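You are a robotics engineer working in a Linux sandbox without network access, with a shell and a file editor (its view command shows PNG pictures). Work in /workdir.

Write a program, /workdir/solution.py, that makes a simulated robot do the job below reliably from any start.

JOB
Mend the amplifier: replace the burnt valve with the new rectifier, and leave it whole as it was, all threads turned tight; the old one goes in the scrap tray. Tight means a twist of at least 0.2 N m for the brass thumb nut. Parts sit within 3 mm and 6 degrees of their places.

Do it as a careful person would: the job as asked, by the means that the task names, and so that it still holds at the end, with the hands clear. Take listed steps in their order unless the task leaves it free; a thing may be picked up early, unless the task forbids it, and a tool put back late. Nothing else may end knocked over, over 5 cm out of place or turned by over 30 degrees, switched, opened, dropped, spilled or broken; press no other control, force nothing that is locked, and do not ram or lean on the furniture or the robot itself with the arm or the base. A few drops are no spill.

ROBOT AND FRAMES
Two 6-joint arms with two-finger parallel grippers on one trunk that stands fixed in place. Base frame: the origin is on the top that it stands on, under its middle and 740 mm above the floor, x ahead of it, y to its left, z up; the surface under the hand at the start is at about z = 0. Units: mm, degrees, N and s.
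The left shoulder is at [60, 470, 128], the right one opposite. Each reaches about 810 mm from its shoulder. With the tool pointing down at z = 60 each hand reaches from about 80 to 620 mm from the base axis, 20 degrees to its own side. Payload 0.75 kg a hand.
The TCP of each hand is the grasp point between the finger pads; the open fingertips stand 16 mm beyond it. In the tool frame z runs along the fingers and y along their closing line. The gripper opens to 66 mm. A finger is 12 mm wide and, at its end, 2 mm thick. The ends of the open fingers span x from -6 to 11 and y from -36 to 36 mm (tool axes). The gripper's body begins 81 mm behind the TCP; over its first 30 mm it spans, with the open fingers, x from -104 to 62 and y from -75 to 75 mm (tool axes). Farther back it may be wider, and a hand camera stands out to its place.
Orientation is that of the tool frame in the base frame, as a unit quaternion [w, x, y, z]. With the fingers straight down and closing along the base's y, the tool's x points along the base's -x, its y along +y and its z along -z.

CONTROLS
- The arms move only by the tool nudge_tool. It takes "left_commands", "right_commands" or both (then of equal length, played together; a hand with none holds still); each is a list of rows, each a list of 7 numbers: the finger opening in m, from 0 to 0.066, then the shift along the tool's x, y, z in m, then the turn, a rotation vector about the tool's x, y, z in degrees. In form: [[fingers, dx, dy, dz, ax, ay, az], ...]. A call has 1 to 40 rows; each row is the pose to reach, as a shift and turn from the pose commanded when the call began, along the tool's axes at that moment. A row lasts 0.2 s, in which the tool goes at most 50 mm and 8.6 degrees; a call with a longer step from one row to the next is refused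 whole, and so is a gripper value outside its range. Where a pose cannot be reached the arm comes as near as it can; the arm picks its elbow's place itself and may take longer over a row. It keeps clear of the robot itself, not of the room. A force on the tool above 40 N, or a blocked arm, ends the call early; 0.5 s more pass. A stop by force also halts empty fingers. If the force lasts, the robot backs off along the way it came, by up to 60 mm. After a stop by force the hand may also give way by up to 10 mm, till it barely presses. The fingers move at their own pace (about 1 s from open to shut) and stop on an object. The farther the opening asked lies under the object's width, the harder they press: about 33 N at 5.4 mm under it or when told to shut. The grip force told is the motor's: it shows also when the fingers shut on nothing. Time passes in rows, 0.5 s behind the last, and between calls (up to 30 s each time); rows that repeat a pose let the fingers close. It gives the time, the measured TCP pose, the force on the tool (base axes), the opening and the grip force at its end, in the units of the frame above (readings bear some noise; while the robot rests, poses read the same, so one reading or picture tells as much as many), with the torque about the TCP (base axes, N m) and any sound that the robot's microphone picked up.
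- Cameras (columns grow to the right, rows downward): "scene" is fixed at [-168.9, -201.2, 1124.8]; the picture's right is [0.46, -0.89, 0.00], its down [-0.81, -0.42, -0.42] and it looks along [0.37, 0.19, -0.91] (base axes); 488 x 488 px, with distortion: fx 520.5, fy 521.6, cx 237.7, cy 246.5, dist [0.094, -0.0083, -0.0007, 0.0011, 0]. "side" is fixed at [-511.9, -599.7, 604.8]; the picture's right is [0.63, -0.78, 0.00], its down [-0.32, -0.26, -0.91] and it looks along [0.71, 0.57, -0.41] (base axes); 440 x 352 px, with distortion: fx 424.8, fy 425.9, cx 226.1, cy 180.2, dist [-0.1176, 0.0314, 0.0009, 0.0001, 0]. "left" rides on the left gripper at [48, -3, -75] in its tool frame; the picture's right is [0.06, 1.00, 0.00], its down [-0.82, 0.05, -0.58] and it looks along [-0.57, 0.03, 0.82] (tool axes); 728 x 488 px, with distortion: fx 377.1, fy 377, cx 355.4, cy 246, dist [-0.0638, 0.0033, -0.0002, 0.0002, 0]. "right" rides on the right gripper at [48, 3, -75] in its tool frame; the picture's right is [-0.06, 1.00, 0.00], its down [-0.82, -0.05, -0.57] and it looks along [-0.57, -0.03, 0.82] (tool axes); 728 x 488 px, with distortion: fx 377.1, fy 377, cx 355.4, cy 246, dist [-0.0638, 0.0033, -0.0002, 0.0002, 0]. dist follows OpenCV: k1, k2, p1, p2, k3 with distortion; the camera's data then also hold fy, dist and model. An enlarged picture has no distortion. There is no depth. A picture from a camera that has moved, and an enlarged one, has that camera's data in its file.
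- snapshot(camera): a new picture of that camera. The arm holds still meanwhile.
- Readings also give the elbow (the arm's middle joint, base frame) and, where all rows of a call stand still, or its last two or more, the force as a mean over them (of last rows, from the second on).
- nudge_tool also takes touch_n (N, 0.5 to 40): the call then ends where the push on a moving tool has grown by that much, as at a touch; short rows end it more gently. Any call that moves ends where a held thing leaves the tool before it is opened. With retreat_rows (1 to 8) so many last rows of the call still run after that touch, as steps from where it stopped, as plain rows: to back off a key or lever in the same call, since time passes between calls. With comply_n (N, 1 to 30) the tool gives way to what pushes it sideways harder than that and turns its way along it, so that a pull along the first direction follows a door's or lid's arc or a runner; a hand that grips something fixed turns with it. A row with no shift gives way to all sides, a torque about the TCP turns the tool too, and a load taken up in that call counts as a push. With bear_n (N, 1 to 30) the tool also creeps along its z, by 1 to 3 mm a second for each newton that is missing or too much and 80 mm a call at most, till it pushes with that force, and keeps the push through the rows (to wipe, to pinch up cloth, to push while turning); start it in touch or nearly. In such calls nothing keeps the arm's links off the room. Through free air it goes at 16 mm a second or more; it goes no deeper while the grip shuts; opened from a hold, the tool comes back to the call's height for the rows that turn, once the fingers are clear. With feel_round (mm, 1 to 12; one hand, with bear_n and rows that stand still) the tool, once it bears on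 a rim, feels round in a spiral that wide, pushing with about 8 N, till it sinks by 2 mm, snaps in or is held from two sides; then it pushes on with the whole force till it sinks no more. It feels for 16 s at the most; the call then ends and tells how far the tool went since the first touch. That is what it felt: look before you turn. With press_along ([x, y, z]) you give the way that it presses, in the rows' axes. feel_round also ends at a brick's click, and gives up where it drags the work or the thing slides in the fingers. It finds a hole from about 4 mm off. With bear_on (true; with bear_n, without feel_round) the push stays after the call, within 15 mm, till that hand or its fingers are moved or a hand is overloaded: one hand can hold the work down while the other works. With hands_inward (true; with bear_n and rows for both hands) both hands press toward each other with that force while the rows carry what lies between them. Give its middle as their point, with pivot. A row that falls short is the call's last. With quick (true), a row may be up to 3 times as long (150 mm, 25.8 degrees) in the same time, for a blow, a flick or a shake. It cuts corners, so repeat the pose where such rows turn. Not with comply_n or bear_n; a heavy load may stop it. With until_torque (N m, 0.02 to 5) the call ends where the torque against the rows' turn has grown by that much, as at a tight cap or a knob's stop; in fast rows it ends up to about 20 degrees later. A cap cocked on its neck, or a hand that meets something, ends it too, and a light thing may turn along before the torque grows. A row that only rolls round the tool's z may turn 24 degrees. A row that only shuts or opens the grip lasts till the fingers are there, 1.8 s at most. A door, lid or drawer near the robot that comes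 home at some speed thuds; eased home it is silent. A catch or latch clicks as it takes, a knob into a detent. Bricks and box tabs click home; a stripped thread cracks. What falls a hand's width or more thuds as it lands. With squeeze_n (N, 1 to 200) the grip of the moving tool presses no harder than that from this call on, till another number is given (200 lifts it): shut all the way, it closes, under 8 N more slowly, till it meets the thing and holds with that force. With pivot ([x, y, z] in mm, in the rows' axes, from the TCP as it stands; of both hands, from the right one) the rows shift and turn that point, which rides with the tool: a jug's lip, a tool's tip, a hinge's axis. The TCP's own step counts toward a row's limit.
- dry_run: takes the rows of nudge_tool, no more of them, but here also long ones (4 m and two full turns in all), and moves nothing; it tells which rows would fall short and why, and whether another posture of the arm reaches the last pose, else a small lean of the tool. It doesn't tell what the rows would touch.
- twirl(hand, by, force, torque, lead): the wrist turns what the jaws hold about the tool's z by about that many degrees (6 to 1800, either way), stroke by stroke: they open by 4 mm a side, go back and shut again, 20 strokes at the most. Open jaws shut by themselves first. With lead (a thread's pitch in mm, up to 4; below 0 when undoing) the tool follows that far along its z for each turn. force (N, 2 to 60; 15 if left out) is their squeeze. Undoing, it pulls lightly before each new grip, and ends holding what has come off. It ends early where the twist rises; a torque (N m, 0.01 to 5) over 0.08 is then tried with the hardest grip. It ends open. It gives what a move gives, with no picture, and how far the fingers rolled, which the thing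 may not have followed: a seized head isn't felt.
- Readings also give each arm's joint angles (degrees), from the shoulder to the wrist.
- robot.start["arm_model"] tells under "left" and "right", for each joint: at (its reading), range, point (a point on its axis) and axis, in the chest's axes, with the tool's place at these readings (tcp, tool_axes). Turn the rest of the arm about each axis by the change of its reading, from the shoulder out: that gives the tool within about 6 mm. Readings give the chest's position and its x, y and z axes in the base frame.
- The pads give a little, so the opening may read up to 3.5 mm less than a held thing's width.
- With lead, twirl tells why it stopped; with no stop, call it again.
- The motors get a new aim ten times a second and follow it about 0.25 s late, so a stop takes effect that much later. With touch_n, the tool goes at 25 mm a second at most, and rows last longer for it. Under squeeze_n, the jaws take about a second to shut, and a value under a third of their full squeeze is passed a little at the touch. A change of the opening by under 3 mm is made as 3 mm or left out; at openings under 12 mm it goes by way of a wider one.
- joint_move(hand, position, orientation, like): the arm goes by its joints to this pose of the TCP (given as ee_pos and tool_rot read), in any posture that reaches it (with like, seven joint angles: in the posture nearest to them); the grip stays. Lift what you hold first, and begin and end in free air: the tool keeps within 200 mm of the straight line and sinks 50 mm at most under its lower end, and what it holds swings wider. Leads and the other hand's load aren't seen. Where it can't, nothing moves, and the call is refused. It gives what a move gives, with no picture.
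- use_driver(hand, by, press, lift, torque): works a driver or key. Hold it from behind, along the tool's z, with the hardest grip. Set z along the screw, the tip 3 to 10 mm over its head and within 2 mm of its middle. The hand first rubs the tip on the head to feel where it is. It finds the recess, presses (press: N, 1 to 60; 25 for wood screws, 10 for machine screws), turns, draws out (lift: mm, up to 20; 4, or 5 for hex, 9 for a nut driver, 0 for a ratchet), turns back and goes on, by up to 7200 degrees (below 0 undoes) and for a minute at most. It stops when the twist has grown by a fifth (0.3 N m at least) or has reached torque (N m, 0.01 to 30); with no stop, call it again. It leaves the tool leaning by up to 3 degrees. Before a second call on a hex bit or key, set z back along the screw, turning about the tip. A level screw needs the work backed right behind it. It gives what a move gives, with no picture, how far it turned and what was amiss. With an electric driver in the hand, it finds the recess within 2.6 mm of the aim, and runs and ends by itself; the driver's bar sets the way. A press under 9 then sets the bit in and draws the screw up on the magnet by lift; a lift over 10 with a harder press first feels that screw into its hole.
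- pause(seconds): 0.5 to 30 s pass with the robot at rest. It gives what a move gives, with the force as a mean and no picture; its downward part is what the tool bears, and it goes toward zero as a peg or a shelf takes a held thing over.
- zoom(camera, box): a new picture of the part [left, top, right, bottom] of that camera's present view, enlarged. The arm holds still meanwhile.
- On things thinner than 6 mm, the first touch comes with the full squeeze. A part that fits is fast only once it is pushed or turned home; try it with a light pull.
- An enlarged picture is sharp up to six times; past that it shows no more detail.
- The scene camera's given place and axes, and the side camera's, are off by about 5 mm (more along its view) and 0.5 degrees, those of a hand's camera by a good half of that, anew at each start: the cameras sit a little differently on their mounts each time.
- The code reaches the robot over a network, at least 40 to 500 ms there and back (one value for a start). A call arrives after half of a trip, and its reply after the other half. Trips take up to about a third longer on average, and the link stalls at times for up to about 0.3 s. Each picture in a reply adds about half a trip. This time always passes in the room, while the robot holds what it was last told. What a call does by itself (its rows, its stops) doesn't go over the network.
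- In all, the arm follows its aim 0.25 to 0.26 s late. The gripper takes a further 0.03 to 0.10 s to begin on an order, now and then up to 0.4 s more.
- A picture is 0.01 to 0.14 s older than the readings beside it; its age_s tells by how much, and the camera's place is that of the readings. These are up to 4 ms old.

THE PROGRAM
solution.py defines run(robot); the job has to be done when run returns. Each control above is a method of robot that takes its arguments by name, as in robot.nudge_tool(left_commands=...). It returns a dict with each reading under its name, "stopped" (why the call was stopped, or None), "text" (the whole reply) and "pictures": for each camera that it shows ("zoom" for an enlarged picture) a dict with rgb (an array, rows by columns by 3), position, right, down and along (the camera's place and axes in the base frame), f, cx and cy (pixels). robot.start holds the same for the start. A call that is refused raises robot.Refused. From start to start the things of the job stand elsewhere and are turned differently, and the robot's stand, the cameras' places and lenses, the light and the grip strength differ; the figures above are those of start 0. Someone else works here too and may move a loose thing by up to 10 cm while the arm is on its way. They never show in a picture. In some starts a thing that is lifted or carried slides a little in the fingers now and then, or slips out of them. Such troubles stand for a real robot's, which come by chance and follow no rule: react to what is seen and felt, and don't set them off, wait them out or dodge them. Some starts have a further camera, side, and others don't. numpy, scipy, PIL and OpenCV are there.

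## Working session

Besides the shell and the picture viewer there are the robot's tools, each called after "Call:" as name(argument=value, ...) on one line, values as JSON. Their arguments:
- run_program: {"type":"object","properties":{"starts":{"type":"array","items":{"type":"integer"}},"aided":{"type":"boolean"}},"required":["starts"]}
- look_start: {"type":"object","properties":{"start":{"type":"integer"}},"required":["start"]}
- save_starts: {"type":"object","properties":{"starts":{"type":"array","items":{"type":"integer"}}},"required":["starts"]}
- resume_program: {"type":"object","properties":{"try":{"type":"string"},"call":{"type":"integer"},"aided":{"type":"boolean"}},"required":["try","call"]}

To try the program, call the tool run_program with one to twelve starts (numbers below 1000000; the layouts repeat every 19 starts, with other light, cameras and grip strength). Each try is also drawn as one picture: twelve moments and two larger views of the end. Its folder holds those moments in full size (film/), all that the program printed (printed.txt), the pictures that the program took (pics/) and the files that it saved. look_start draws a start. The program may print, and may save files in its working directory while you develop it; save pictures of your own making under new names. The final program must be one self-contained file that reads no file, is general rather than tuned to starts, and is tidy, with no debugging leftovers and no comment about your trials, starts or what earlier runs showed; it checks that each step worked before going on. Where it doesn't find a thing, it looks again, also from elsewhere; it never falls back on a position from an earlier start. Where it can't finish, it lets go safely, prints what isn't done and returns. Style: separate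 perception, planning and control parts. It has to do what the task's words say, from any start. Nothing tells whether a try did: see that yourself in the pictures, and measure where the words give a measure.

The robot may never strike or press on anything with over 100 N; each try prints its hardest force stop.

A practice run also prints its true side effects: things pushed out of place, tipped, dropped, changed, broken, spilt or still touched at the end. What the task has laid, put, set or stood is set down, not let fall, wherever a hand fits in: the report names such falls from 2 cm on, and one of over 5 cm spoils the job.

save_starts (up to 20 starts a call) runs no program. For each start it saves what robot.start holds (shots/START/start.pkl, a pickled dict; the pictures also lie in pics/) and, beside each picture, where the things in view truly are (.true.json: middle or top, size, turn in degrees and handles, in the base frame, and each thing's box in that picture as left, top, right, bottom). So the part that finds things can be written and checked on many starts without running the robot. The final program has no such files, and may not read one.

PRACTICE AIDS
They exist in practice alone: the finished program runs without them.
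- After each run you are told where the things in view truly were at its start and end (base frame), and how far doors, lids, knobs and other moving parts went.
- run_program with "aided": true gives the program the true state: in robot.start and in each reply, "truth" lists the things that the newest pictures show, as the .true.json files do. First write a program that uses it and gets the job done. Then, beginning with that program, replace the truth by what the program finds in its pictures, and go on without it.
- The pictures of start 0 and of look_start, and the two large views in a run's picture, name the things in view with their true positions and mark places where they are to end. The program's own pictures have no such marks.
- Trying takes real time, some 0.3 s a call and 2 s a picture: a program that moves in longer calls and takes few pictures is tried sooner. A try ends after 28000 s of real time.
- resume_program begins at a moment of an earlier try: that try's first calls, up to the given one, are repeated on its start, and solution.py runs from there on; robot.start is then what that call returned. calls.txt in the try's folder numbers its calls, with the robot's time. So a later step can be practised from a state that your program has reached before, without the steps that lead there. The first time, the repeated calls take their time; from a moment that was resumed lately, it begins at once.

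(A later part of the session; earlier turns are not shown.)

```bash
cd /workdir && cat src/35_plan.py src/36_grips.py
```

```text
# ======================================================================================
# Planning: postures, clearance and ways
# ======================================================================================

JOINTS = [0, 1, 3, 4, 5, 6]


class Chain:
    """The kinematics that the robot reports for an arm, in the base frame."""

    def __init__(self, model, chest):
        self.chest = chest
        self.zero = np.array(model["at"], float)[JOINTS]
        self.limits = np.array(model["range"], float)[JOINTS]
        self.axes = unit(np.array(model["axis"], float)[JOINTS])
        self.points = np.array(model["point"], float)[JOINTS]
        u, _, v = np.linalg.svd(np.array(model["tool_axes"], float).T)
        self.tool = pose(model["tcp"], u @ v)

    def frames(self, q):
        """The tool's pose, and each joint's axis and a point on it."""
        T, axes, points = self.chest, [], []
        for axis, point, angle in zip(self.axes, self.points, q - self.zero):
            axes.append(T[:3, :3] @ axis)
            points.append(T[:3, :3] @ point + T[:3, 3])
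            R = turn(axis * angle)
            T = T @ pose(point - R @ point, R)
        return T @ self.tool, np.array(axes), np.array(points)

    def forward(self, q):
        return self.frames(q)[0]

    def motion(self, q):
        """The tool's pose, and its shift and turn for a degree of each joint."""
        T, axes, points = self.frames(q)
        return T, np.vstack([np.radians(np.cross(axes, T[:3, 3] - points)).T, axes.T])

    def solve(self, goal):
        """The joint angles, elbow up, that reach the goal, or None."""
        axes, (shoulder, elbow, wrist) = self.axes, self.points[[1, 2, 4]]
        local = inverse(self.chest) @ goal
        upper, fore = elbow - shoulder, wrist - elbow
        reach = carry(local @ inverse(self.tool), wrist) - shoulder
        bend = (reach @ reach - upper @ upper - fore @ fore) / (2 * np.linalg.norm(upper) * np.linalg.norm(fore))
        if abs(bend) >= 1:
            return None
        d = np.zeros(6)
        d[0] = angle_about(axes[0], wrist - shoulder, reach)
        d[2] = np.degrees(np.arccos(bend)) - angle_between(upper, fore)
        d[1] = angle_about(axes[1], upper + turn(axes[2] * d[2]) @ fore, turn(-axes[0] * d[0]) @ reach)
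        rest = (turn(axes[0] * d[0]) @ turn(axes[1] * d[1]) @ turn(axes[2] * d[2])).T @ local[:3, :3]
        d[3] = angle_about(axes[3], self.tool[:3, 2], rest[:, 2])
        d[4] = angle_between(fore, rest[:, 2]) - angle_between(fore, self.tool[:3, 2])
        rest = (turn(axes[3] * d[3]) @ turn(axes[4] * d[4])).T @ rest
        d[5] = angle_about(axes[5], self.tool[:3, 0], rest[:, 0])
        T, J = self.motion(self.zero + d)
        return wrap(self.zero + d + np.linalg.solve(J.T @ J + 1e-3 * np.eye(6), J.T @ difference(goal, T)))

    def room(self, q):
        """How many degrees the posture is from a joint's stop, a straight elbow or a straight wrist."""
        if q is None:
            return -1.0
        return min((q - self.limits[:, 0]).min() - 1, (self.limits[:, 1] - q).min() - 1, q[2] - 20, q[4] - 10,
                   120 - abs(q[3]))


HAND_BODY = np.vstack([box_points(box) for box in (
    ((-30, -75, -111), (30, 75, -81)), ((-104, -23, -135), (-55, 23, -81)), ((34, -15, -95), (62, 15, -62)))])


def hand_points(opening):
    """Points on the hand in the tool frame."""
    tips = np.vstack(finger_hulls(opening)[:2]).reshape(2, 8, 3)
    blades = [tips[:, :4] + share * (tips[:, [7, 4, 5, 6]] - tips[:, :4]) for share in (0.25, 0.5, 0.75)]
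    return np.vstack([HAND_BODY, np.reshape(blades, (-1, 3))] + finger_hulls(opening))


class Room:
    """What stands on the bench, by name: a pose, boxes in that frame and a sideways rounding."""

    def __init__(self):
        self.things = {}

    def put(self, name, T, boxes, radius=0.0):
        boxes = np.array(boxes, float)
        self.things[name] = (inverse(T), boxes.mean(1), (boxes[:, 1] - boxes[:, 0]) / 2, radius)

    def take(self, name):
        self.things.pop(name, None)

    def distances(self, points, skip=()):
        """How far each point is from the nearest thing."""
        nearest = np.full(len(points), 1e3)
        for name, (back, middles, halves, radius) in self.things.items():
            if name not in skip:
                gaps = np.maximum(abs(carry(back, points)[:, None] - middles) - halves, 0)
                sideways = np.maximum(np.hypot(gaps[..., 0], gaps[..., 1]) - radius, 0)
                nearest = np.minimum(nearest, np.hypot(sideways, gaps[..., 2]).min(1))
        return nearest


def clearance(arm, q, room, points, skip=(), floor=True):
    """How far the arm, with these points in its tool frame, is from the things and the mat."""
    T, joints = arm.true_pose(q), arm.joint_places(q)
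    body = carry(T, points)
    links = np.vstack([np.linspace(joints[2], joints[4], 8), np.linspace(joints[4], carry(T, (0, 0, -125)), 3)])
    gap = min(room.distances(body, skip).min(), room.distances(links, skip).min() - 35, links[:, 2].min() - 35)
    return min(gap, body[:, 2].min() if floor else carry(T, HAND_BODY)[:, 2].min())


def joint_line(arm, first, last, pace=40.0, swing=7.5):
    """Postures, a row apart, on the straight line between two postures."""
    poses = [arm.chain.forward(q) for q in np.linspace(first, last, 7)]
    steps = np.array([difference(a, b) for a, b in zip(poses, poses[1:])])
    count = 6 * max(np.linalg.norm(steps[:, :3], axis=1).max() / pace, np.linalg.norm(steps[:, 3:], axis=1).max() / swing)
    return list(np.linspace(first, last, int(count) + 2)[1:])


def find_way(arm, goal, room, points, margin=25.0):
    """A path of postures to the goal that keeps clear of everything, or None."""
    start, last = arm.pose, arm.joints_for(goal)
    if arm.chain.room(last) < 0 or clearance(arm, last, room, points) <= 0:
        return None
    ends = [(T[:3, 3], clearance(arm, q, room, points) - 2) for T, q in ((start, arm.q), (goal, last))]

    def clear(q):
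        place = arm.true_pose(q)[:3, 3]
        need = min([margin] + [gap + 0.15 * np.linalg.norm(place - end) for end, gap in ends])
        return clearance(arm, q, room, points) >= need

    def raised(T, by, aside=(0, 0)):
        """The pose lifted; where that is out of reach, leaning outward as well."""
        outward = np.cross(unit((T[:3, 3] - arm.shoulder) * [1, 1, 0]), EZ)
        for lean in (0, 10, 20, 35):
            q = arm.joints_for(pose(T[:3, 3] + np.r_[aside, by], turn(outward * lean) @ T[:3, :3]))
            if arm.chain.room(q) >= 0:
                return q
        return None

    def detours():
        yield []
        for rise in (30, 60, 100, 150, 200):
            level = max(start[2, 3], goal[2, 3]) + rise - 30
            yield [raised(start, rise), raised(goal, rise)]
            yield [raised(start, max(level - start[2, 3], 5)), raised(goal, max(level - goal[2, 3], 5))]
        chance = np.random.default_rng(0)
        for k in range(300):
            first, third = (raised(T, chance.uniform(10, 120), chance.normal(size=2) * 40) for T in (start, goal))
            middle = (arm.q + last) / 2 + chance.normal(size=6) * [20, 15, 20, 20, 20, 30] - [0, 10, 10, 0, 0, 0]
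            yield [first, middle, third] if k % 2 else [first, third]

    for vias in detours():
        if all(arm.chain.room(q) >= 0 for q in vias):
            stops = [arm.q] + vias + [last]
            path = [q for a, b in zip(stops, stops[1:]) for q in joint_line(arm, a, b)]
            if all(clear(q) and clear((q + p) / 2) for q, p in zip(path, [arm.q] + path)):
                return path
    return None


# ======================================================================================
# Planning: grips and places
# ======================================================================================

NUT_GRIP, VALVE_GRIP, CAGE_GRIP = 20.0, 72.0, 143.0  # heights of the grasp point in each part's frame
CAGE_LIFT = 110.0  # so far up, the cage is clear of the valves


def backed(T, by):
    """The hand pose drawn back along the fingers."""
    return T @ pose((0, 0, -by))


def ease(arm, poses, room, points, skip=(), floor=True, enough=15.0):
    """How well the arm can take all these poses: above zero where it can."""
    postures = [arm.joints_for(T) for T in poses]
    joint_room = min(map(arm.chain.room, postures))
    if joint_room < 2:
        return -1.0
    gap = min(clearance(arm, q, room, points, skip, floor) for q in postures)
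    return -1.0 if gap < 0.5 else float(np.sqrt(min(joint_room / 12, 1) * min(gap / enough, 1)))


def best_of(options, rate):
    """The option whose rating, less its cost, is highest, or None; options are (cost, option) pairs."""
    best, merit = None, -np.inf
    for cost, option in sorted(options, key=lambda pair: pair[0]):
        if 1 - cost <= merit:
            break
        rating = rate(option)
        if rating > 0 and rating - cost > merit:
            best, merit = option, rating - cost
    return best


def needed(plan, what):
    if plan is None:
        raise Trouble(f"found no {what}")
    return plan


def place_robot(room, arms):
    """Put the robot's own fixed parts into the room."""
    for arm in arms:
        foot = arm.base(arm.errors) @ pose(carry(arm.chain.chest, arm.chain.points[0]) * [1, 1, 0])
        room.put(arm.side + " plate", foot, [((0, 0, 0), (0, 0, 18))], 110)
        room.put(arm.side + " drum", foot, [((0, 0, 0), (0, 0, 175))], 72)
        room.put(arm.side + " box", foot, [((-205, -60, 0), (0, 60, 60))])
    middle = blend(*[arm.base(arm.errors) for arm in arms], 0.5)
    room.put("mast foot", middle, [((0, 0, 0), (0, 0, 100))], 50)
    room.put("mast", middle @ pose((0, 0, 90), turn([0, -16, 0])), [((0, 0, 0), (0, 0, 700))], 25)


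def look_pose(arm, room, point, distance, facing=None, enough=40.0):
    """A hand pose whose camera has the point at that distance, clear of the fingers in its picture."""
    point = np.asarray(point, float)
    facing = bearing(point - arm.shoulder) if facing is None else facing
    target, points, options = arm.mount[:3, 3] + distance * unit([-0.3, 0, 1]), arm.outline(OPEN), []
    for swing, lean in itertools.product((0, 30, -30, 60, -60, 90, -90, 135, -135), (0, 12, -12, 25, 40)):
        T = hand_pose((0, 0, 0), facing + swing, lean)
        options.append((abs(swing) / 300 + abs(lean) / 100, shifted(T, point - carry(T, target))))
    return best_of(options, lambda T: ease(arm, [T], room, points, enough=enough))


def mat_spots(room, mat, middle, reach, free):
    """Places within `reach` of a point where the mat is bare for `free` all round."""
    spots = grid_points(middle, reach, 25.0)
    spots = spots[room.distances(spots + 5 * EZ) >= free]
    return spots[mat.bare(spots[:, None] + disc_points(0.8 * free)).all(1)]


def stud_grip(end, z, swing):
    """The hand at a nut on its stud; the cage leaves it room to swing by 20 degrees either way."""
    return hand_pose((0, end * STUD_Y, z + NUT_GRIP), swing - 90 * end)


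def nut_grip(arm, room, nut):
    """A hand pose that takes a loose nut, with the camera toward the amplifier if it can be."""
    place, points = nut.pose[:3, 3] + NUT_GRIP * EZ, hand_points(40)
    options = [(abs(swing) / 400, hand_pose(place, swing - 90 * arm.end)) for swing in range(-180, 180, 15)]
    return best_of(options, lambda T: ease(arm, [T, backed(T, 55)], room, points, [nut.name], False, 8))


def nut_place(arm, room, mat, shunned):
    """A pose for the held nut on the mat: near its stud, but away from the shunned points."""
    stud, points, options = on_stud(arm.end, 0)[:3, 3], arm.outline(44), []
    for spot in mat_spots(room, mat, stud, 300, 45):
        crowding = sum(max(0, 150 - np.linalg.norm((spot - point)[:2])) for point in shunned)
        T = hand_pose(spot + NUT_GRIP * EZ, -90 * arm.end) @ arm.held
        options.append((np.linalg.norm(spot - stud) / 1000 + crowding / 200, shifted(level(T), -T[2, 3] * EZ)))
    return best_of(options, lambda T: ease(arm, [backed(T @ inverse(arm.held), by) for by in (0, 55)],
                                           room, points, floor=False, enough=25))


def cage_grip(arm, room, cage):
    """A hand pose, in the cage's frame, that suits both where the cage is and its place on the amplifier."""
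    points = hand_points(OPEN)
    options = [(abs(lean) / 50 + (facing < 0) / 10, hand_pose(CAGE_GRIP * EZ, facing, lean))
               for facing in (90, -90) for lean in range(-20, 21, 5)]
    return best_of(options, lambda T: ease(arm, [cage.pose @ T, shifted(cage.pose @ T, 45 * EZ), T,
                                                 shifted(T, CAGE_LIFT * EZ)], room, points, [cage.name, "valves"]))


def cage_place(arm, room, mat):
    """A pose for the held cage on the mat, well clear of everything."""
    footprint = box_points(((-45, -140, 0), (45, 140, 0)), 30)
    points, options = arm.outline(OPEN), []
    for yaw in (0, 30, -30, 60, -60):
        spots = grid_points(arm.shoulder, 450, 30.0)
        prints = spots[:, None] + carry(spin(yaw), footprint)
        bare = mat.bare(prints).mean(1) > 0.97
        for spot, print_ in zip(spots[bare], prints[bare]):
            gap = room.distances(print_ + 5 * EZ).min()
            if gap > 5:
                cost = np.linalg.norm(spot) / 2000 + abs(yaw) / 600 + max(0, 50 - gap) / 100
                options.append((cost, pose(spot - DECK_Z * EZ) @ spin(yaw)))
    return best_of(options, lambda T: ease(arm, [shifted(T @ inverse(arm.held), z * EZ) for z in (0, 90)],
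                                           room, points, floor=False, enough=30))


def socket_grip(arm, room, seat, valve):
    """A hand pose, in an upright valve's frame, that suits both where it stands and its socket."""
    points = hand_points(40)
    options = [(abs(facing) / 400 + lean / 30, hand_pose(VALVE_GRIP * EZ, facing, lean))
               for facing in range(-180, 180, 15) for lean in (0, 6, 12, 18, 24)]

    def rate(T):
        poses = [shifted(place @ T, z * EZ) for place in (seat, valve.pose) for z in (0, 50)]
        return ease(arm, poses, room, points, [valve.name], enough=4)

    return best_of(options, rate)


def socket_porch(arm, room, seated):
    """The pose from which the hand carries a valve straight in between its neighbours, and back out."""
    options = [(rank / 20, shifted(seated, by)) for rank, by in enumerate(
        [(-55, 0, 30), (-50, 0, 60), (0, 0, 110), (-40, 0, 100), (-45, 0, 30)])]
    over, points = shifted(seated, 30 * EZ), arm.outline()
    return best_of(options, lambda T: min(ease(arm, [T], room, points),
                                          ease(arm, [blend(T, over, 0.5)], room, points, enough=2)))


def lying_grip(arm, room, part, for_standing):
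    """A hand pose and an opening that take a lying valve by its glass.

    To stand the valve up afterwards, the fingers have to lean toward its pins.
    """
    valve, axis, floor, options = part.pose, part.pose[:3, 2], ground(part.middle), []
    up, points = unit(EZ - axis * axis[2]), {opening: hand_points(opening) for opening in (42, 35)}
    leans = (35, 25, 45, 15) if for_standing else (0, 15, -15, -30, 30)
    for (rank, lean), side, along, roll, opening in itertools.product(
            enumerate(leans), (1, -1), (66, 74, 56, 46), (0, 7, -7), points):
        top = turn(axis * roll) @ up
        z, y = -turn(np.cross(top, axis) * lean) @ top, side * np.cross(top, axis)
        T = pose(carry(valve, along * EZ), np.c_[np.cross(y, z), y, z])
        tips = carry(T, [(x, k * opening / 2, 16) for x in (-6, 11) for k in (-1, 1)])
        T = backed(T, (floor + 1.5 - tips[:, 2].min()) / -z[2])
        if not for_standing or carry(inverse(valve) @ T, HAND_BODY)[:, 2].min() > 12:
            options.append((0.06 * rank + 0.01 * abs(along - 68) + 0.03 * abs(roll) + 0.03 * (42 - opening), (T, opening)))
    return best_of(options, lambda option: ease(
        arm, [option[0], backed(option[0], 50), shifted(option[0], 40 * EZ)], room, points[option[1]],
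        [part.name], False, 10))


def standing_place(arm, room, mat):
    """A pose for the held valve on its pins, where it can be looked at and taken from every side."""
    if carry(inverse(arm.held), HAND_BODY)[:, 2].min() < 8:
        return None
    fingers, points, options = bearing(inverse(arm.held)[:3, 2]), hand_points(60), []
    for spot in mat_spots(room, mat, arm.shoulder, 460, 50):
        out = spot - arm.shoulder
        for swing in (0, 20, -20, 40, -40):
            cost = 0.002 * abs(np.linalg.norm(out[:2]) - 370) + 0.004 * abs(swing) + 0.001 * np.linalg.norm(spot)
            options.append((cost, pose(spot) @ spin(bearing(out) + swing - fingers)))

    def rate(T):
        hand, facing = T @ inverse(arm.held), bearing(T[:3, 3] - arm.shoulder)
        rating = ease(arm, [hand, shifted(hand, 30 * EZ), backed(hand, 70)], room, points, floor=False, enough=12)
        tops = [hand_pose(T[:3, 3] + z * EZ, facing + swing) for z, swing in ((72, 0), (140, 0), (72, 120), (72, -120))]
        return rating if rating < 0 else min(rating, ease(arm, tops, room, points))

    return best_of(options, rate)


def laying_way(arm, room, places, floor):
    """Hand poses that lay the held valve down, and its pose then; places are pairs of middle and bearing.

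    The valve touches with its pins and, held lightly, tips over between the fingers.
    """
    grasp, tips, points, options = inverse(arm.held)[:3, 3], np.vstack(finger_hulls(30)), hand_points(44), []
    for (rank, (middle, direction)), lean in itertools.product(enumerate(places), range(-35, 46, 5)):
        hand = hand_pose((0, 0, 0), 0, lean)
        hand = spin(direction - bearing((hand @ arm.held)[:3, 2])) @ hand
        axes = (hand @ arm.held)[:3, :3]
        rise = np.degrees(np.arcsin(axes[2, 2]))
        if not -4 < rise < 62:
            continue
        way, lowest = [], floor + 2.5 - carry(hand, tips)[:, 2].min()
        for angle in np.linspace(rise, 0, int(abs(rise) / 6) + 2):
            cos, sin = heading(angle)[:2]
            pins = middle * [1, 1, 0] - VALVE_LENGTH / 2 * heading(direction)
            pins[2] = floor + max(7 * cos, BASE_RADIUS * cos - PIN_LENGTH * sin)
            valve = pose(pins, turn(np.cross(EZ, heading(direction)) * (rise - angle)) @ axes)
            place = carry(valve, grasp)
            way.append(shifted(hand, np.r_[place[:2], max(place[2], lowest)]))
        options.append((rank / 100 + abs(rise) / 100 + abs(lean) / 200, (way, valve)))
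    return best_of(options, lambda option: ease(
        arm, [shifted(option[0][0], 40 * EZ), option[0][0], option[0][-1]], room, points, floor=False, enough=8))
```

```bash
cd /workdir && cat src/40_arm.py src/50_bench.py
```

```text
# ======================================================================================
# Control: one arm
# ======================================================================================

OPEN = 66.0
PLAY = np.array([0.25, 0.42, 0.33, 0.08, 0.03, 0.27])  # how far a moving joint trails its aim
STIFFNESS = np.array([43.0, 265.0, 227.0, 10.4, 37.1, 10.4])  # of each joint, in N m a radian


class Arm:
    """An arm that learns from its camera where its hand truly is, and moves by that.

    The true pose is  base @ forward(q + offsets) @ tool.  A Kalman filter keeps the 18
    numbers of offsets, base and tool.  `aim` is the posture that is commanded at present.
    `load` is the part in the fingers, if any, and `held` its pose in the tool frame.
    """

    def __init__(self, robot, side, start):
        self.robot, self.side = robot, side
        self.end = 1 if side == "left" else -1
        chest = pose(start["chest position"], np.array(start["chest axes"], float).T)
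        self.chain = Chain(start["arm_model"][side], chest)
        self.read(start)
        self.opening = OPEN
        self.rated_mount = inverse(self.read_pose) @ View(start["pictures"][side]).pose
        self.mount = self.rated_mount
        self.bench = np.eye(4)
        self.errors = np.zeros(18)
        self.cov = np.diag(np.array([1.2, 1, 1, 2.5, 2, 2.5, 12, 12, 3, 0.6, 0.6, 2, 1, 1, 1, 0.3, 0.3, 0.3]) ** 2)
        self.aim = self.q.copy()
        self.load = self.held = self.last_view = None
        self.resting = False

    # ---- readings and the true pose

    def read(self, reply):
        w, x, y, z = reply[self.side + "_tool_rot"]
        self.q = np.array(reply[self.side + "_joint angles"], float)[JOINTS]
        self.locate(pose(reply[self.side + "_ee_pos"], Rotation.from_quat([x, y, z, w]).as_matrix()))
        self.force = np.array(reply[self.side + "_force"], float)
        self.torque = np.array(reply[self.side + "_ft_torque"], float)
        self.width = float(reply[self.side + "_grip_width"])
        self.grip_force = float(reply[self.side + "_gripper_force"])
        self.stopped, self.text = reply.get("stopped"), reply.get("text", "")

    def locate(self, read_pose):
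        """Refine the joint angles by a reading of the tool's pose."""
        self.read_pose = read_pose
        T, J = self.chain.motion(self.q)
        weight = np.array([1, 1, 1, 0.5, 0.5, 0.5])
        J, miss = J * weight[:, None], difference(read_pose, T) * weight
        self.q = self.q + np.linalg.solve(J.T @ J + np.eye(6), J.T @ miss)

    def base(self, errors):
        foot = pose(carry(self.chain.chest, self.chain.points[0]))
        return inverse(self.bench) @ foot @ step(errors[6:12]) @ inverse(foot)

    def true_pose(self, q, errors=None):
        errors = self.errors if errors is None else errors
        return self.base(errors) @ self.chain.forward(q + errors[:6]) @ step(errors[12:])

    @property
    def pose(self):
        return self.true_pose(self.q)

    @property
    def place(self):
        return self.pose[:3, 3]

    def joint_places(self, q):
        return carry(self.base(self.errors), self.chain.frames(q + self.errors[:6])[2])

    @property
    def shoulder(self):
        return self.joint_places(self.q)[1]

    def joints_for(self, goal):
        q = self.chain.solve(inverse(self.base(self.errors)) @ goal @ inverse(step(self.errors[12:])))
        return None if q is None else q - self.errors[:6]

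    def reach_for(self, goal):
        q = self.joints_for(goal)
        if q is None:
            raise Trouble(f"the {self.side} arm cannot reach {np.round(goal[:3, 3])}")
        return q

    def outline(self, opening=0.0):
        """Points on the hand and its load, in the tool frame."""
        if self.load is None:
            return hand_points(max(self.width, opening or 0.0))
        return np.vstack([hand_points(self.width), carry(self.held, self.load.points)])

    @property
    def slipped(self):
        return self.load is not None and abs(self.width - self.load.width) > 7

    def heard(self, sound):
        return any(line.startswith("heard") and sound in line for line in self.text.splitlines())

    # ---- the hand camera

    def view(self, picture):
        view = View(picture)
        self.locate(view.pose @ inverse(self.rated_mount))
        view = view.at(self.mount)
        hulls = finger_hulls(max(self.width, 0.0))
        for hull in hulls + ([] if self.load is None else [carry(self.held, self.load.points)]):
            view.hide(hull, 5 * view.focal[0] / 377)
        return view.at(self.pose @ self.mount)

    def picture(self):
        return self.robot.snapshot(camera=self.side)["pictures"][self.side]

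    def look(self):
        self.last_view = self.view(self.picture())
        return self.last_view

    def look_closely(self, point, radius):
        """An enlarged view of what lies within `radius` of a point."""
        whole = self.last_view.at(self.pose @ self.mount)
        middle = whole.pixels(point)
        half = max(radius * whole.focal[0] / max(whole.depth(point), 20.0), whole.height / 12)
        half = min(half, whole.height / 2) * np.array([whole.width / whole.height, 1])
        middle = np.clip(middle, half, np.array([whole.width, whole.height]) - half)
        box = [int(round(v)) for v in np.r_[middle - half, middle + half]]
        return self.view(self.robot.zoom(camera=self.side, box=box)["pictures"]["zoom"])

    def calibrate_mount(self, pictures):
        """Find how the camera truly sits, from the open fingers in its pictures."""
        views = [View(picture).at(self.mount) for picture in pictures]
        fit = fit_edges(views, finger_model(OPEN + 0.05), lambda x: self.mount @ inverse(self.mount @ step(x)),
                        [2.5, 2.5, 3.5, 0.25, 0.25, 0.25], (28, 20, 14, 8, 5, 3, 2))
        if fit.good(0.6):
            self.mount = self.mount @ step(fit.x)
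        return fit.good(0.6)

    def camera_slopes(self):
        back = inverse(self.pose @ self.mount)
        return np.stack([step_of(back @ self.true_pose(self.q, self.errors + 0.01 * e) @ self.mount) / 0.01
                         for e in np.eye(18)], 1)

    def sight(self, model, view):
        """Correct the hand's pose by how the amplifier looks in a view; tells whether it was seen."""
        drift = np.array([0.02, 0.03, 0.03, 0.06, 0.06, 0.08] + [0.1] * 3 + [0] * 3 + [0.05] * 3 + [0] * 3)
        self.cov = self.cov + np.diag(drift ** 2)
        H, camera = self.camera_slopes(), view.pose
        doubt = H @ self.cov @ H.T
        loose = doubt + np.diag([1.5, 1.5, 1.5, 0.5, 0.5, 0.5]) ** 2

        def place(x):
            return camera @ inverse(camera @ step(x))

        fit = None
        if np.sqrt(np.trace(doubt[3:, 3:])) < 1.5:
            fit = fit_edges([view], model, place, loose, (9, 5, 3, 2))
        if fit is None or not fit.good():
            start = np.r_[0, 0, 0, search_camera_turn(view, model)]
            fit = fit_edges([view], model, place, 4 * loose + np.eye(6), (16, 12, 8, 5, 3, 2), start)
        if not fit.good(count=50):
            return False
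        noise = fit.cov + np.diag([0.1, 0.1, 0.1, 0.03, 0.03, 0.03]) ** 2
        gain = self.cov @ H.T @ np.linalg.inv(doubt + noise)
        before, seen = self.errors.copy(), camera @ step(fit.x)
        for _ in range(3):
            miss = step_of(inverse(self.pose @ self.mount) @ seen)
            self.errors = before + gain @ (miss + H @ (self.errors - before))
        self.cov = self.cov - gain @ H @ self.cov
        return True

    # ---- moves

    def command(self, steps, openings, **options):
        """One call of rows: each a step from the present command, with an opening."""
        rows = [[float(v) for v in np.r_[np.clip(opening, 0, OPEN) / 1000, x[:3] / 1000, x[3:]]]
                for x, opening in zip(np.array(steps, float), openings)]
        try:
            self.read(self.robot.nudge_tool(**{self.side + "_commands": rows}, **options))
        except self.robot.Refused as refusal:
            raise Trouble(f"a move was refused: {refusal}") from refusal
        self.opening, self.resting = openings[-1], False
        aim = self.chain.solve(self.chain.forward(self.aim) @ step(steps[-1]))
        self.aim = self.q.copy() if self.stopped or aim is None else aim
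        if self.slipped:
            raise Trouble(f"the {self.load.name} has slipped out of the fingers")

    def send(self, aims, opening=None):
        """Command the joints through these aims, with as many rows as the row limits ask for."""
        poses = [self.chain.forward(self.aim)]
        for aim in map(self.chain.forward, aims):
            last, d = poses[-1], difference(aim, poses[-1])
            count = int(max(np.linalg.norm(d[:3]) / 48, np.linalg.norm(d[3:]) / 8.3)) + 1
            poses += [blend(last, aim, (i + 1) / count) for i in range(count)]
        for first in range(0, len(poses) - 1, 40):
            steps = [step_of(inverse(poses[first]) @ T) for T in poses[first + 1:first + 41]]
            self.command(steps, [self.opening if opening is None else opening] * len(steps))
            if self.stopped:
                raise Trouble(f"the {self.side} hand was {self.stopped}")

    def route(self, goals, pace, swing):
        """Joint angles, a row apart, along straight lines through the goals."""
        q, now, path = self.q, self.pose, []
        for goal in goals:
            d = difference(goal, now)
            count = int(np.ceil(max(np.linalg.norm(d[:3]) / pace, np.linalg.norm(d[3:]) / swing, 1e-3)))
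            for i in range(count):
                q, before = self.reach_for(blend(now, goal, (i + 1) / count)), q
                if self.chain.room(q) < min(-3, self.chain.room(before)) or abs(q - before).max() > 40:
                    raise Trouble(f"the {self.side} arm cannot go straight to {np.round(goal[:3, 3])}")
                path.append(q)
            now = goal
        return path

    def lead(self, path):
        """Aims that lead each joint by its play, so that the hand keeps to the path."""
        aims, lag, q = [], self.aim - self.q, self.q
        for goal in path:
            lag = np.where(abs(goal - q) > 0.025, np.sign(goal - q) * PLAY, lag)
            aims.append(goal + lag)
            q = goal
        return aims, lag

    def follow(self, path, opening=None):
        """Run along a path of joint angles."""
        for first in range(0, len(path), 18):
            aims, meant = self.lead(path[first:first + 18])
            self.send(aims, opening)
            lag = self.aim - self.q
            self.aim = self.q + np.where(abs(lag - meant) < PLAY, 0.5 * (lag + meant), meant)

    def move(self, *goals, pace=15.0, swing=7.0, opening=None):
        self.follow(self.route(goals, pace, swing), opening)

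    def settle(self, goal, tip=(0, 0, 0), within=0.3, twist=0.5):
        """Close in on a pose; `tip` (tool frame) is the point that has to come over its place.

        The big joints stick and slip, so the last millimetres are left to the wrist.
        """
        for _ in range(3):
            d = difference(goal, self.pose)
            if np.linalg.norm(d[:2]) < 2.5 and abs(d[2]) < 2 and np.linalg.norm(d[3:5]) < 1:
                break
            self.move(goal, pace=6.0, swing=3.0)

        def miss(q):
            T = self.true_pose(q)
            return np.r_[(carry(goal, tip) - carry(T, tip))[:2], difference(goal, T)[5]]

        for _ in range(6):
            left = miss(self.q)
            if np.linalg.norm(left[:2]) < within and abs(left[2]) < twist:
                break
            slopes = np.stack([(left - miss(self.q + 0.01 * e)) / 0.01 for e in np.eye(6)[3:]], 1)
            change = np.r_[0, 0, 0, np.linalg.solve(slopes.T @ slopes + 0.01 * np.eye(3), slopes.T @ left)]
            change[5] *= abs(change[5]) > 0.6 * twist
            self.follow([self.q + 0.85 * change] * 2)
        return float(np.linalg.norm(miss(self.q)[:2]))

    def touch_down(self, goal, start, depth, expected=2.0):
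        """Lower the hand by small steps until it bears on something; gives its height above the goal.

        Friction shows as force, so above the `expected` height only a clear halt counts.
        """
        self.move(shifted(goal, start * EZ), pace=4.0)
        free = max(self.force[2], 0.0)
        for z in np.arange(start - 2, -depth, -2.0):
            self.send(self.lead([self.reach_for(shifted(goal, z * EZ))])[0])
            height = self.place[2] - goal[2, 3]
            if height - z > 6 or (height < expected and height - z > 1.5 and self.force[2] - free > 4):
                break
        return self.place[2] - goal[2, 3]

    def strain(self, goal, force, straight=0.0):
        """Aim past a pose by as much as makes the soft joints give this upward force there.

        With `straight` near 1 the force is less pure, but the hand springs straight up if it comes free.
        """
        q = self.reach_for(goal)
        torques = np.degrees(self.chain.motion(q)[1][2]) * force / 1000
        pure = q + np.degrees(torques / STIFFNESS)
        upright = self.joints_for(shifted(goal, (self.true_pose(pure)[2, 3] - goal[2, 3]) * EZ))
        self.send([pure if upright is None else pure + straight * (upright - pure)] * 2)

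    def tug(self, by):
        """Try to lift the hand; gives how far it has risen."""
        before = self.place[2]
        self.send(self.lead(self.route([shifted(self.pose, by * EZ)], 5.0, 3.0))[0])
        return self.place[2] - before

    def relax(self):
        """Take the strain off the joints, so that the hand does not spring when it lets go."""
        self.send([self.q] * 2)

    def grip(self, opening, squeeze=200):
        self.command(np.zeros((2, 6)), [opening] * 2, squeeze_n=squeeze)

    def roll(self, rows, **options):
        """Turn about the fingers' axis; each row is an opening and an angle, clockwise from above."""
        self.command([(0, 0, 0, 0, 0, angle) for _, angle in rows], [opening for opening, _ in rows], **options)


# ======================================================================================
# Control: skills that all steps share
# ======================================================================================

REST = (230.0, 440.0, 350.0)  # where the left hand waits, in the base frame; the right one is opposite


class Workbench:
    """Both arms and what they know of the bench."""

    def __init__(self, robot):
        self.robot = robot
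        self.left, self.right = self.arms = [Arm(robot, side, robot.start) for side in ("left", "right")]
        self.amplifier, self.room, self.mat = Amplifier(), Room(), Mat()
        self.searches = 0

    def other(self, arm):
        return self.right if arm is self.left else self.left

    def note(self, part, T):
        part.pose, part.lost = T, False
        self.room.put(part.name, T, part.boxes, part.radius)

    # ---- getting about

    def travel(self, arm, goal, opening=None):
        other = self.other(arm)
        if not other.resting:
            self.room.put("other hand", other.pose, [((-104, -75, -200), (62, 75, 16))])
        way = find_way(arm, goal, self.room, arm.outline(opening))
        self.room.take("other hand")
        arm.follow(needed(way, f"clear way for the {arm.side} arm"), opening)

    def rest(self, arm):
        if not arm.resting:
            self.travel(arm, inverse(arm.bench) @ hand_pose(np.multiply(REST, (1, arm.end, 1)), 0))
            arm.resting = True

    def alone(self, arm):
        """Send the other arm out of this one's way."""
        self.rest(self.other(arm))
        return arm

    # ---- looking

    def sight(self, arm, must=False):
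        """A new view; where the amplifier shows in it, the hand's pose is corrected by that."""
        view, other = arm.look(), self.other(arm)
        if other.load is not None:
            view.hide(carry(other.pose @ other.held, other.load.points))
        if not arm.sight(self.amplifier, view) and must:
            raise Trouble(f"the {arm.side} camera does not make out the amplifier")
        return view.at(arm.pose @ arm.mount)

    def look_at(self, arm, point, distance, facing=None, must=False):
        goal = needed(look_pose(arm, self.room, point, distance, facing), "place to look from")
        self.travel(arm, goal, OPEN if arm.load is None else None)
        return self.sight(arm, must)

    def spot(self, part, view):
        """Bring a part's pose up to date by a view; False if the view does not show it."""
        T = part.find(view)
        if T is not None:
            self.note(part, T)
        part.lost = T is None
        return T is not None

    def search(self, arm, part, middle=None):
        """Look for a part, first where it was last and then ever farther around."""
        spots = grid_points(part.middle if middle is None else middle, 420, 60.0)
        spots[:, 2] = [ground(spot) + 10 for spot in spots]
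        swing, self.searches = (0, 50, -50)[self.searches % 3], self.searches + 1
        looks = 0
        while len(spots) and looks < 14:
            done = np.arange(len(spots)) == 0
            with contextlib.suppress(Trouble):
                view = self.look_at(arm, spots[0], 330, bearing(spots[0] - arm.shoulder) + swing)
                self.mat.add(view)
                if self.spot(part, view):
                    self.searches = 0
                    return
                shown = view.shows(spots[:, None] + disc_points(40)).all(1) & (view.depth(spots) < 500)
                done |= shown & ~behind(spots, view.eye, self.amplifier(view.eye)[1])
                looks += 1
            spots = spots[~done]
        raise Trouble(f"the {part.name} is nowhere to be seen")

    def check_hold(self, arm, view, closely=None):
        """Find how the part sits in the fingers now; `closely` is a point of it to enlarge."""
        part, hand, spread = arm.load, arm.pose, [4, 1, 4, 1.5, 8, 1.5]
        slides = [np.zeros(6)] + [sign * size * np.eye(6)[axis] for sign in (-1, 1)
                                  for axis, size in ((0, 6), (2, 7), (4, 12))]

        def fitted(view, start, reaches):
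            return fit_edges([view.unmasked()], part.model, lambda x: hand @ step(x) @ arm.held, spread, reaches, start)

        fits = [fitted(view, slide, (20, 12, 8, 5, 3, 2)) for slide in slides]
        fit = max(fits, key=lambda f: f.support + 0.05 * (f is fits[0]))
        if not fit.good(0.4):
            return False
        arm.held = step(fit.x) @ arm.held
        if closely is not None:
            fit = fitted(arm.look_closely(carry(hand @ arm.held, closely[0]), closely[1]), None, (12, 8, 5, 4))
            if fit.good(0.4):
                arm.held = step(fit.x) @ arm.held
        return True

    # ---- taking and setting down

    def approach(self, arm, part, plan, back):
        """Bring the open hand before a part and see it there; gives the hand's pose for the grip.

        `plan` gives a grip and an opening for the part's pose.  It is asked anew if the part has moved.
        """
        for _ in range(4):
            just_seen = part.lost
            if part.lost:
                self.search(arm, part)
            before, (grip, opening) = part.pose, plan()
            self.travel(arm, backed(grip, back), opening)
            if self.spot(part, self.sight(arm)) or just_seen:
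                part.lost = False
                moved = part.pose @ inverse(before) @ grip
                if np.linalg.norm(difference(moved, grip)) < 14:
                    return moved
        raise Trouble(f"the {part.name} does not stay where it was seen")

    def close_in(self, arm, grip, back, within=0.8):
        arm.settle(backed(grip, back), within=within)
        arm.move(grip, pace=6.0)

    def grasp(self, arm, part, gently=False):
        held = inverse(arm.pose) @ part.pose
        if gently:
            arm.grip(0, 8)
        arm.grip(0)
        if abs(arm.width - part.width) > 5:
            part.lost = True
            raise Trouble(f"the fingers have missed the {part.name}")
        arm.load, arm.held = part, shifted(held, -carry(held, part.points.mean(0))[1] * EY)
        self.room.take(part.name)

    def let_go(self, arm, opening, T=None):
        """Open the fingers without a jerk; T is the part's pose, if it is not the one it was held in."""
        part = arm.load
        arm.relax()
        arm.grip(0, 3)
        self.note(part, arm.pose @ arm.held if T is None else T)
        arm.load = None
        arm.grip(min(part.width + 8, opening))
        if opening > arm.opening + 3:
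            arm.grip(opening)

    def set_down(self, arm, place, opening, back):
        """Stand the held part on the mat, draw the hand back and see that the part is there."""
        part = arm.load
        self.travel(arm, shifted(place @ inverse(arm.held), 28 * EZ))
        self.check_hold(arm, self.sight(arm))
        goal = place @ inverse(arm.held)
        arm.settle(shifted(goal, 12 * EZ), within=2.0, twist=3.0)
        if arm.touch_down(goal, 6, 10) > 7:
            self.room.put(f"something at {np.round(place[:2, 3])}", pose(place[:3, 3] * [1, 1, 0]), [STAND])
            raise Trouble(f"something lies where the {part.name} was to go")
        self.let_go(arm, opening, shifted(place, (arm.place - goal[:3, 3]) * [1, 1, 0]))
        arm.move(backed(arm.pose, back), pace=12.0)
        if not self.spot(part, self.sight(arm)):
            raise Trouble(f"the {part.name} is not where it was set down")

    def lay_down(self, arm, places, floor):
        """Lay the held valve on its side, at one of the places."""
        self.travel(arm, shifted(needed(laying_way(arm, self.room, places, floor), "place to lay it")[0][0], 40 * EZ))
        self.check_hold(arm, self.sight(arm))
        way, valve = needed(laying_way(arm, self.room, places, floor), "place to lay it")
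        self.travel(arm, shifted(way[0], 15 * EZ))
        arm.move(shifted(way[0], 2 * EZ), pace=5.0)
        arm.grip(0, 8)
        arm.send(arm.lead(arm.route(way + [way[-1]], 4.0, 3.0))[0])
        self.let_go(arm, 44, valve)
        arm.move(shifted(arm.pose, 70 * EZ))

    # ---- mishaps

    def recover(self):
        """See what the hands still hold, and lift them off whatever they touch."""
        reply = self.robot.pause(seconds=1.0)
        for arm in self.arms:
            arm.read(reply)
            if arm.resting:
                continue
            if arm.slipped:
                arm.load.pose, arm.load.lost = arm.pose @ arm.held, True
                arm.load = None
            with contextlib.suppress(Trouble):
                arm.relax()
                arm.grip(min(max(arm.width, 24) + 10, OPEN) if arm.load is None else 0)
                arm.move(shifted(arm.pose, 35 * EZ), pace=8.0)

    def persist(self, action, tries=5):
        """Do a step, and take it up again after a mishap."""
        for left in reversed(range(tries)):
            try:
                return action()
            except Trouble:
                self.recover()
                if not left:
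                    raise
```

```bash
cd /workdir && sed -n 1,290p src/60_job.py
```

```text
# ======================================================================================
# Control: the repair
# ======================================================================================

SHUT, LOOSE = 19.0, 31.0  # openings for the strokes on a nut
STROKE, STROKE_LEAD = 30.0, 0.079  # a stroke's angle, and how far it moves the nut along its thread
TIGHT = 0.33


def stroke(way, shut=SHUT):
    """The rows of one stroke on a nut: clockwise for way 1, back for -1."""
    half, whole = way * STROKE / 2, way * STROKE
    return [(shut, 0), (shut, half), (shut, whole), (shut, whole), (LOOSE, whole), (LOOSE, half), (LOOSE, 0)]


class Repair(Workbench):
    """The steps of the job.  Each can be called again after a mishap, and goes on from where it got to."""

    def __init__(self, robot):
        super().__init__(robot)
        self.nuts = {1: Nut("left thumb nut"), -1: Nut("right thumb nut")}
        self.nuts[1].twin, self.nuts[-1].twin = self.nuts[-1], self.nuts[1]
        self.cage, self.burnt, self.rectifier = Cage(), Valve("burnt valve", True), Valve("rectifier", False)
        self.tray, self.stand = Box("scrap tray", TRAY, [RED], TRAY_WALLS), Box("stand", STAND, [WOOD, BROWN])
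        self.socket = None

    def steps(self):
        return [("find the amplifier", self.find_bench),
                ("look over the bench", self.survey),
                ("take the left thumb nut off", lambda: self.take_nut_off(self.left)),
                ("take the right thumb nut off", lambda: self.take_nut_off(self.right)),
                ("take the cage off", self.take_cage_off),
                ("put the burnt valve in the scrap tray", self.scrap_burnt_valve),
                ("put the new rectifier in", self.put_rectifier_in),
                ("put the cage back", self.put_cage_on),
                ("screw the right thumb nut tight", lambda: self.put_nut_on(self.right)),
                ("screw the left thumb nut tight", lambda: self.put_nut_on(self.left))]

    # ---- the first look round

    def find_bench(self):
        place_robot(self.room, self.arms)
        self.room.put("unseen", np.eye(4), [((100, -600, 0), (600, 700, 265))])
        for arm in self.arms:
            self.rest(arm)
        fixed = [name for name in ("scene", "side") if name in self.robot.start["pictures"]]
        bench = find_amplifier([View(self.robot.start["pictures"][name]) for name in fixed])
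        if bench is None:
            bench = find_amplifier([View(self.robot.snapshot(camera=name)["pictures"][name]) for name in fixed])
        for arm in self.arms:
            arm.bench = needed(bench, "amplifier")
        place_robot(self.room, self.arms)
        self.room.put("unseen", np.eye(4), [((150, -700, 0), (400, 700, 280)), ((-60, -400, 0), (150, 400, 160))])
        self.room.put("chassis", np.eye(4), [CHASSIS, CAPACITOR] + CORES + BELLS + SOCKETS)
        self.note(self.cage, np.eye(4))
        self.note_valves()
        for end, nut in self.nuts.items():
            self.note(nut, on_stud(end, NUT_SEAT_Z))
            self.room.put(f"stud {end}", on_stud(end, 0), [((0, 0, DECK_Z), (0, 0, STUD_TOP))], 3)

    def note_valves(self):
        self.room.put("valves", np.eye(4), [carry(seated_valve(socket), self.burnt.boxes[0])
                                            for socket in self.amplifier.valves], BASE_RADIUS)

    def calibrate(self, arm):
        """Learn how the hand's camera sits and where the hand truly is, by two looks at the amplifier."""
        self.travel(arm, needed(look_pose(arm, self.room, (30, 60 * arm.end, 60), 330), "place to look from"), OPEN)
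        if not arm.calibrate_mount([self.robot.start["pictures"][arm.side], arm.picture()]):
            raise Trouble(f"the {arm.side} camera does not make out its fingers")
        return self.sight(arm, True)

    def survey(self):
        right = self.alone(self.right)
        views = [self.calibrate(right), self.look_at(right, (100, -280, 0), 380, 20),
                 self.look_at(right, (-120, -200, 0), 380)]
        self.gather(views, [self.tray])
        left = self.alone(self.left)
        views = [self.calibrate(left), self.look_at(left, (-100, 130, 0), 380),
                 self.look_at(left, (-40, 300, 0), 380, -90), self.look_at(left, (120, 230, 0), 380, -20)]
        self.gather(views, [self.stand, self.rectifier])
        place_robot(self.room, self.arms)
        leaflet = find_leaflet(views[-1])
        self.room.take("unseen")
        self.room.put("leaflet", pose((140, 250, 0)) @ LEAFLET_LEAN if leaflet is None else leaflet, [LEAFLET])
        for arm, part in ((self.left, self.rectifier), (self.right, self.tray)):
            if part.lost:
                self.search(self.alone(arm), part, (50, 250 * arm.end, 0))

    def gather(self, views, parts):
        for view in views:
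            self.mat.add(view)
        for part in parts:
            any(self.spot(part, view) for view in reversed(views))

    # ---- the thumb nuts

    def nut_height(self, arm, nut):
        """How high the nut sits on its stud; the hand has to be over it."""
        self.sight(arm, True)
        view = arm.look_closely(nut.pose[:3, 3] + NUT_HEIGHT * EZ, 22)
        T, fit = refit([view], nut_model, nut.pose, [1.5, 1.5, 4, 0, 0, 0], 30, 5)
        if not fit.good(0.4) or np.linalg.norm(T[:2, 3] - on_stud(arm.end, 0)[:2, 3]) > 5:
            nut.lost = True
            raise Trouble(f"the {nut.name} is not on its stud")
        self.note(nut, on_stud(arm.end, T[2, 3]))
        return T[2, 3]

    def reach_nut(self, arm, nut, swing):
        """Put the open fingers round the nut on its stud; gives the nut's height."""
        self.travel(arm, stud_grip(arm.end, 95, 0), 44)
        self.sight(arm, True)
        arm.move(stud_grip(arm.end, 76, swing))
        z = np.clip(self.nut_height(arm, nut), NUT_SEAT_Z, STUD_TOP)
        arm.grip(36)
        self.close_in(arm, stud_grip(arm.end, z, swing), 16)
        return z

    def line_up(self, arm, goal):
        d = difference(goal, arm.pose)
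        if np.linalg.norm(d[:2]) > 1.8 or abs(d[2]) > 2.5 or abs(d[5]) > 3:
            arm.settle(goal, within=1.0, twist=2.0)

    def unscrew(self, arm, nut):
        z = self.reach_nut(arm, nut, -STROKE / 2)
        for batch in range(26):
            self.line_up(arm, stud_grip(arm.end, min(z, THREAD_TOP), -STROKE / 2))
            if z > THREAD_TOP + 0.1 and self.lift_nut(arm, nut):
                return
            arm.roll(stroke(-1, SHUT if batch else 0) * 5)
            z += 5 * STROKE_LEAD
        raise Trouble(f"the {nut.name} does not come off")

    def lift_nut(self, arm, nut):
        """Lift the nut off its stud; False if the thread still holds it."""
        nut.pose = on_stud(arm.end, THREAD_TOP)
        self.grasp(arm, nut)
        if arm.tug(14) < 7:
            self.let_go(arm, LOOSE, nut.pose)
            return False
        self.amplifier.nuts.pop(arm.end, None)
        arm.move(shifted(arm.pose, 20 * EZ))
        return True

    def take_nut(self, arm, nut):
        grip = self.approach(arm, nut, lambda: (needed(nut_grip(arm, self.room, nut), "grip for the nut"), 44), 55)
        arm.move(backed(grip, 20), opening=40)
        self.close_in(arm, grip, 18)
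        self.grasp(arm, nut)
        arm.move(shifted(arm.pose, 30 * EZ), pace=10.0)

    def take_nut_off(self, arm):
        nut = self.nuts[self.alone(arm).end]
        if arm.load is None and nut.lost:
            self.search(arm, nut)
            if not ground(nut.middle):
                self.amplifier.nuts.pop(arm.end, None)
                return
        if arm.load is None:
            self.unscrew(arm, nut) if self.at_stud(arm, nut) else self.take_nut(arm, nut)
        self.amplifier.nuts.pop(arm.end, None)
        place = nut_place(arm, self.room, self.mat, [self.rectifier.middle, self.tray.middle])
        self.set_down(arm, needed(place, "place for the nut"), 44, 55)

    @staticmethod
    def at_stud(arm, nut):
        return np.linalg.norm(nut.pose[:2, 3] - on_stud(arm.end, 0)[:2, 3]) < 6

    def start_nut(self, arm, nut):
        """Set the held nut on its stud and give it a first stroke."""
        def over(z):
            T = stud_grip(arm.end, z, STROKE / 2) @ arm.held
            return pose(on_stud(arm.end, z)[:3, 3], level(T)[:3, :3]) @ inverse(arm.held)

        self.travel(arm, over(88))
        self.check_hold(arm, self.sight(arm, True), (NUT_HEIGHT * EZ, 22))
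        if angle_between(arm.held[:3, 2], -EZ) < 4:
            arm.held = pose(arm.held[:3, 3], hand_pose((0, 0, 0), 0)[:3, :3].T)
        arm.move(over(69), pace=6.0)
        self.sight(arm, True)
        for dx, dy in ((0, 0), (1.2, 0), (0, 1.2), (-1.2, 0), (0, -1.2)):
            arm.settle(shifted(over(67), (dx, dy, 0)), arm.held[:3, 3], twist=2.0)
            if arm.touch_down(shifted(over(THREAD_TOP), (dx, dy, 0)), 4.5, 6, 1.5) < 1.8:
                break
            arm.relax()
            arm.move(over(68), pace=4.0)
        self.let_go(arm, LOOSE, on_stud(arm.end, THREAD_TOP))
        self.amplifier.nuts[arm.end] = THREAD_TOP

    def screw_down(self, arm, nut):
        """Run the nut down its thread by quick strokes, until it is nearly home."""
        self.line_up(arm, stud_grip(arm.end, nut.pose[2, 3], STROKE / 2))
        z = self.nut_height(arm, nut)
        for _ in range(8):
            batches = int(min((z - NUT_SEAT_Z - 0.5) / (5 * STROKE_LEAD), 5))
            if batches < 1:
                return
            for batch in range(batches):
                self.line_up(arm, stud_grip(arm.end, min(z, THREAD_TOP) - 5 * STROKE_LEAD * batch, STROKE / 2))
                arm.roll(stroke(1) * 5, until_torque=0.25)
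                if arm.stopped:
                    arm.grip(LOOSE)
                    break
            self.line_up(arm, stud_grip(arm.end, z - 5 * STROKE_LEAD * batches, STROKE / 2))
            before, z = z, self.nut_height(arm, nut)
            if before - z < 0.7 and z > THREAD_TOP - 1 and self.lift_nut(arm, nut):
                raise Trouble(f"the thread has not taken the {nut.name}")

    def wrench(self, arm, opening, pace, torque):
        """One slow clockwise stroke; True if it has met that twist."""
        self.line_up(arm, stud_grip(arm.end, NUT_SEAT_Z + 0.5, STROKE / 2))
        arm.roll([(opening, 0)] * 2)
        arm.roll([(opening, a) for a in np.r_[np.arange(pace, STROKE + 0.1, pace), STROKE]], until_torque=torque)
        met = bool(arm.stopped) and "torque" in arm.stopped
        arm.relax() if met else None
        arm.roll([(LOOSE, 0)] * 2)
        back = bearing(-stud_grip(arm.end, 0, STROKE / 2)[:3, 0]) - bearing(-arm.pose[:3, 0])
        arm.roll([(LOOSE, -wrap(back) / 2), (LOOSE, -wrap(back))])
        return met

    def tighten(self, arm, nut):
        """Turn the nut until it meets the flange, then tight; the fingers may slip before they reach TIGHT."""
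        for _ in range(30):
            if self.wrench(arm, SHUT, 7.5, 0.15) and self.nut_height(arm, nut) < NUT_SEAT_Z + 1.5:
                if any(self.wrench(arm, 0, 2.5, torque) for torque in (TIGHT, TIGHT, TIGHT, 0.27, 0.24)):
                    return
        raise Trouble(f"the {nut.name} does not come tight")

    def put_nut_on(self, arm):
        nut = self.nuts[self.alone(arm).end]
        if arm.load is None and nut.lost:
            self.search(arm, nut)
        if arm.load is None and self.at_stud(arm, nut):
            self.amplifier.nuts[arm.end] = self.reach_nut(arm, nut, STROKE / 2)
        else:
            self.amplifier.nuts.pop(arm.end, None)
            if arm.load is None:
                self.take_nut(arm, nut)
            self.start_nut(arm, nut)
        self.screw_down(arm, nut)
        self.tighten(arm, nut)
        self.amplifier.nuts[arm.end] = NUT_SEAT_Z
        arm.grip(40)
        arm.move(shifted(arm.pose, 35 * EZ), pace=10.0)

    # ---- the cage

    def take_cage(self):
        arm, cage = self.right, self.cage
        if cage.lost or not self.spot(cage, self.look_at(arm, cage.middle, 280, 90 + bearing(cage.pose[:3, 0]))):
            self.search(arm, cage)
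        grip = self.approach(arm, cage, lambda: (
            cage.pose @ needed(cage_grip(arm, self.room, cage), "grip for the cage"), OPEN), 45)
        self.close_in(arm, grip, 36, 0.6)
        arm.settle(grip, within=0.8)
        self.grasp(arm, cage)
        self.amplifier.cage = None

    def lift_cage(self):
        """Lift the held cage straight up: off the valves, or off the mat."""
        arm = self.right
        now = arm.pose @ arm.held
        if np.linalg.norm(now[:2, 3]) < 40 and now[2, 3] < CAGE_LIFT - 5:
            arm.move(shifted(arm.pose, 18 * EZ), pace=4.0)
            arm.move(shifted(inverse(arm.held), (now[0, 3], now[1, 3], CAGE_LIFT)), pace=10.0)
        elif now[2, 3] < 20 - DECK_Z:
            arm.move(shifted(arm.pose, 30 * EZ), pace=10.0)

    def take_cage_off(self):
        arm, cage = self.alone(self.right), self.cage
        if arm.load is None and cage.lost:
            self.search(arm, cage)
        if arm.load is None:
            if np.linalg.norm(cage.middle[:2]) > 120 and not ground(cage.middle):
                return
            self.take_cage()
        self.lift_cage()
        self.set_down(arm, needed(cage_place(arm, self.room, self.mat), "place for the cage"), OPEN, 50)

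    def watch_cage(self):
        """Let the left camera tell where the held cage truly is; gives how far off it was thought to be."""
        left, right = self.left, self.right
        guess = right.pose @ right.held
        whole = self.sight(left, True)
        whole = left.last_view.at(whole.pose)
        T, _ = refit([whole], cage_model, guess, [5, 5, 4, 3, 1.5, 1.5], 20)
        close = left.look_closely(carry(T, (0, STUD_Y - 10, DECK_Z)), 45)
        T, fit = refit([whole, close], cage_model, T, [2, 2, 1.5, 1, 0.5, 0.5], 12)
        if not fit.good(0.5, 100):
```

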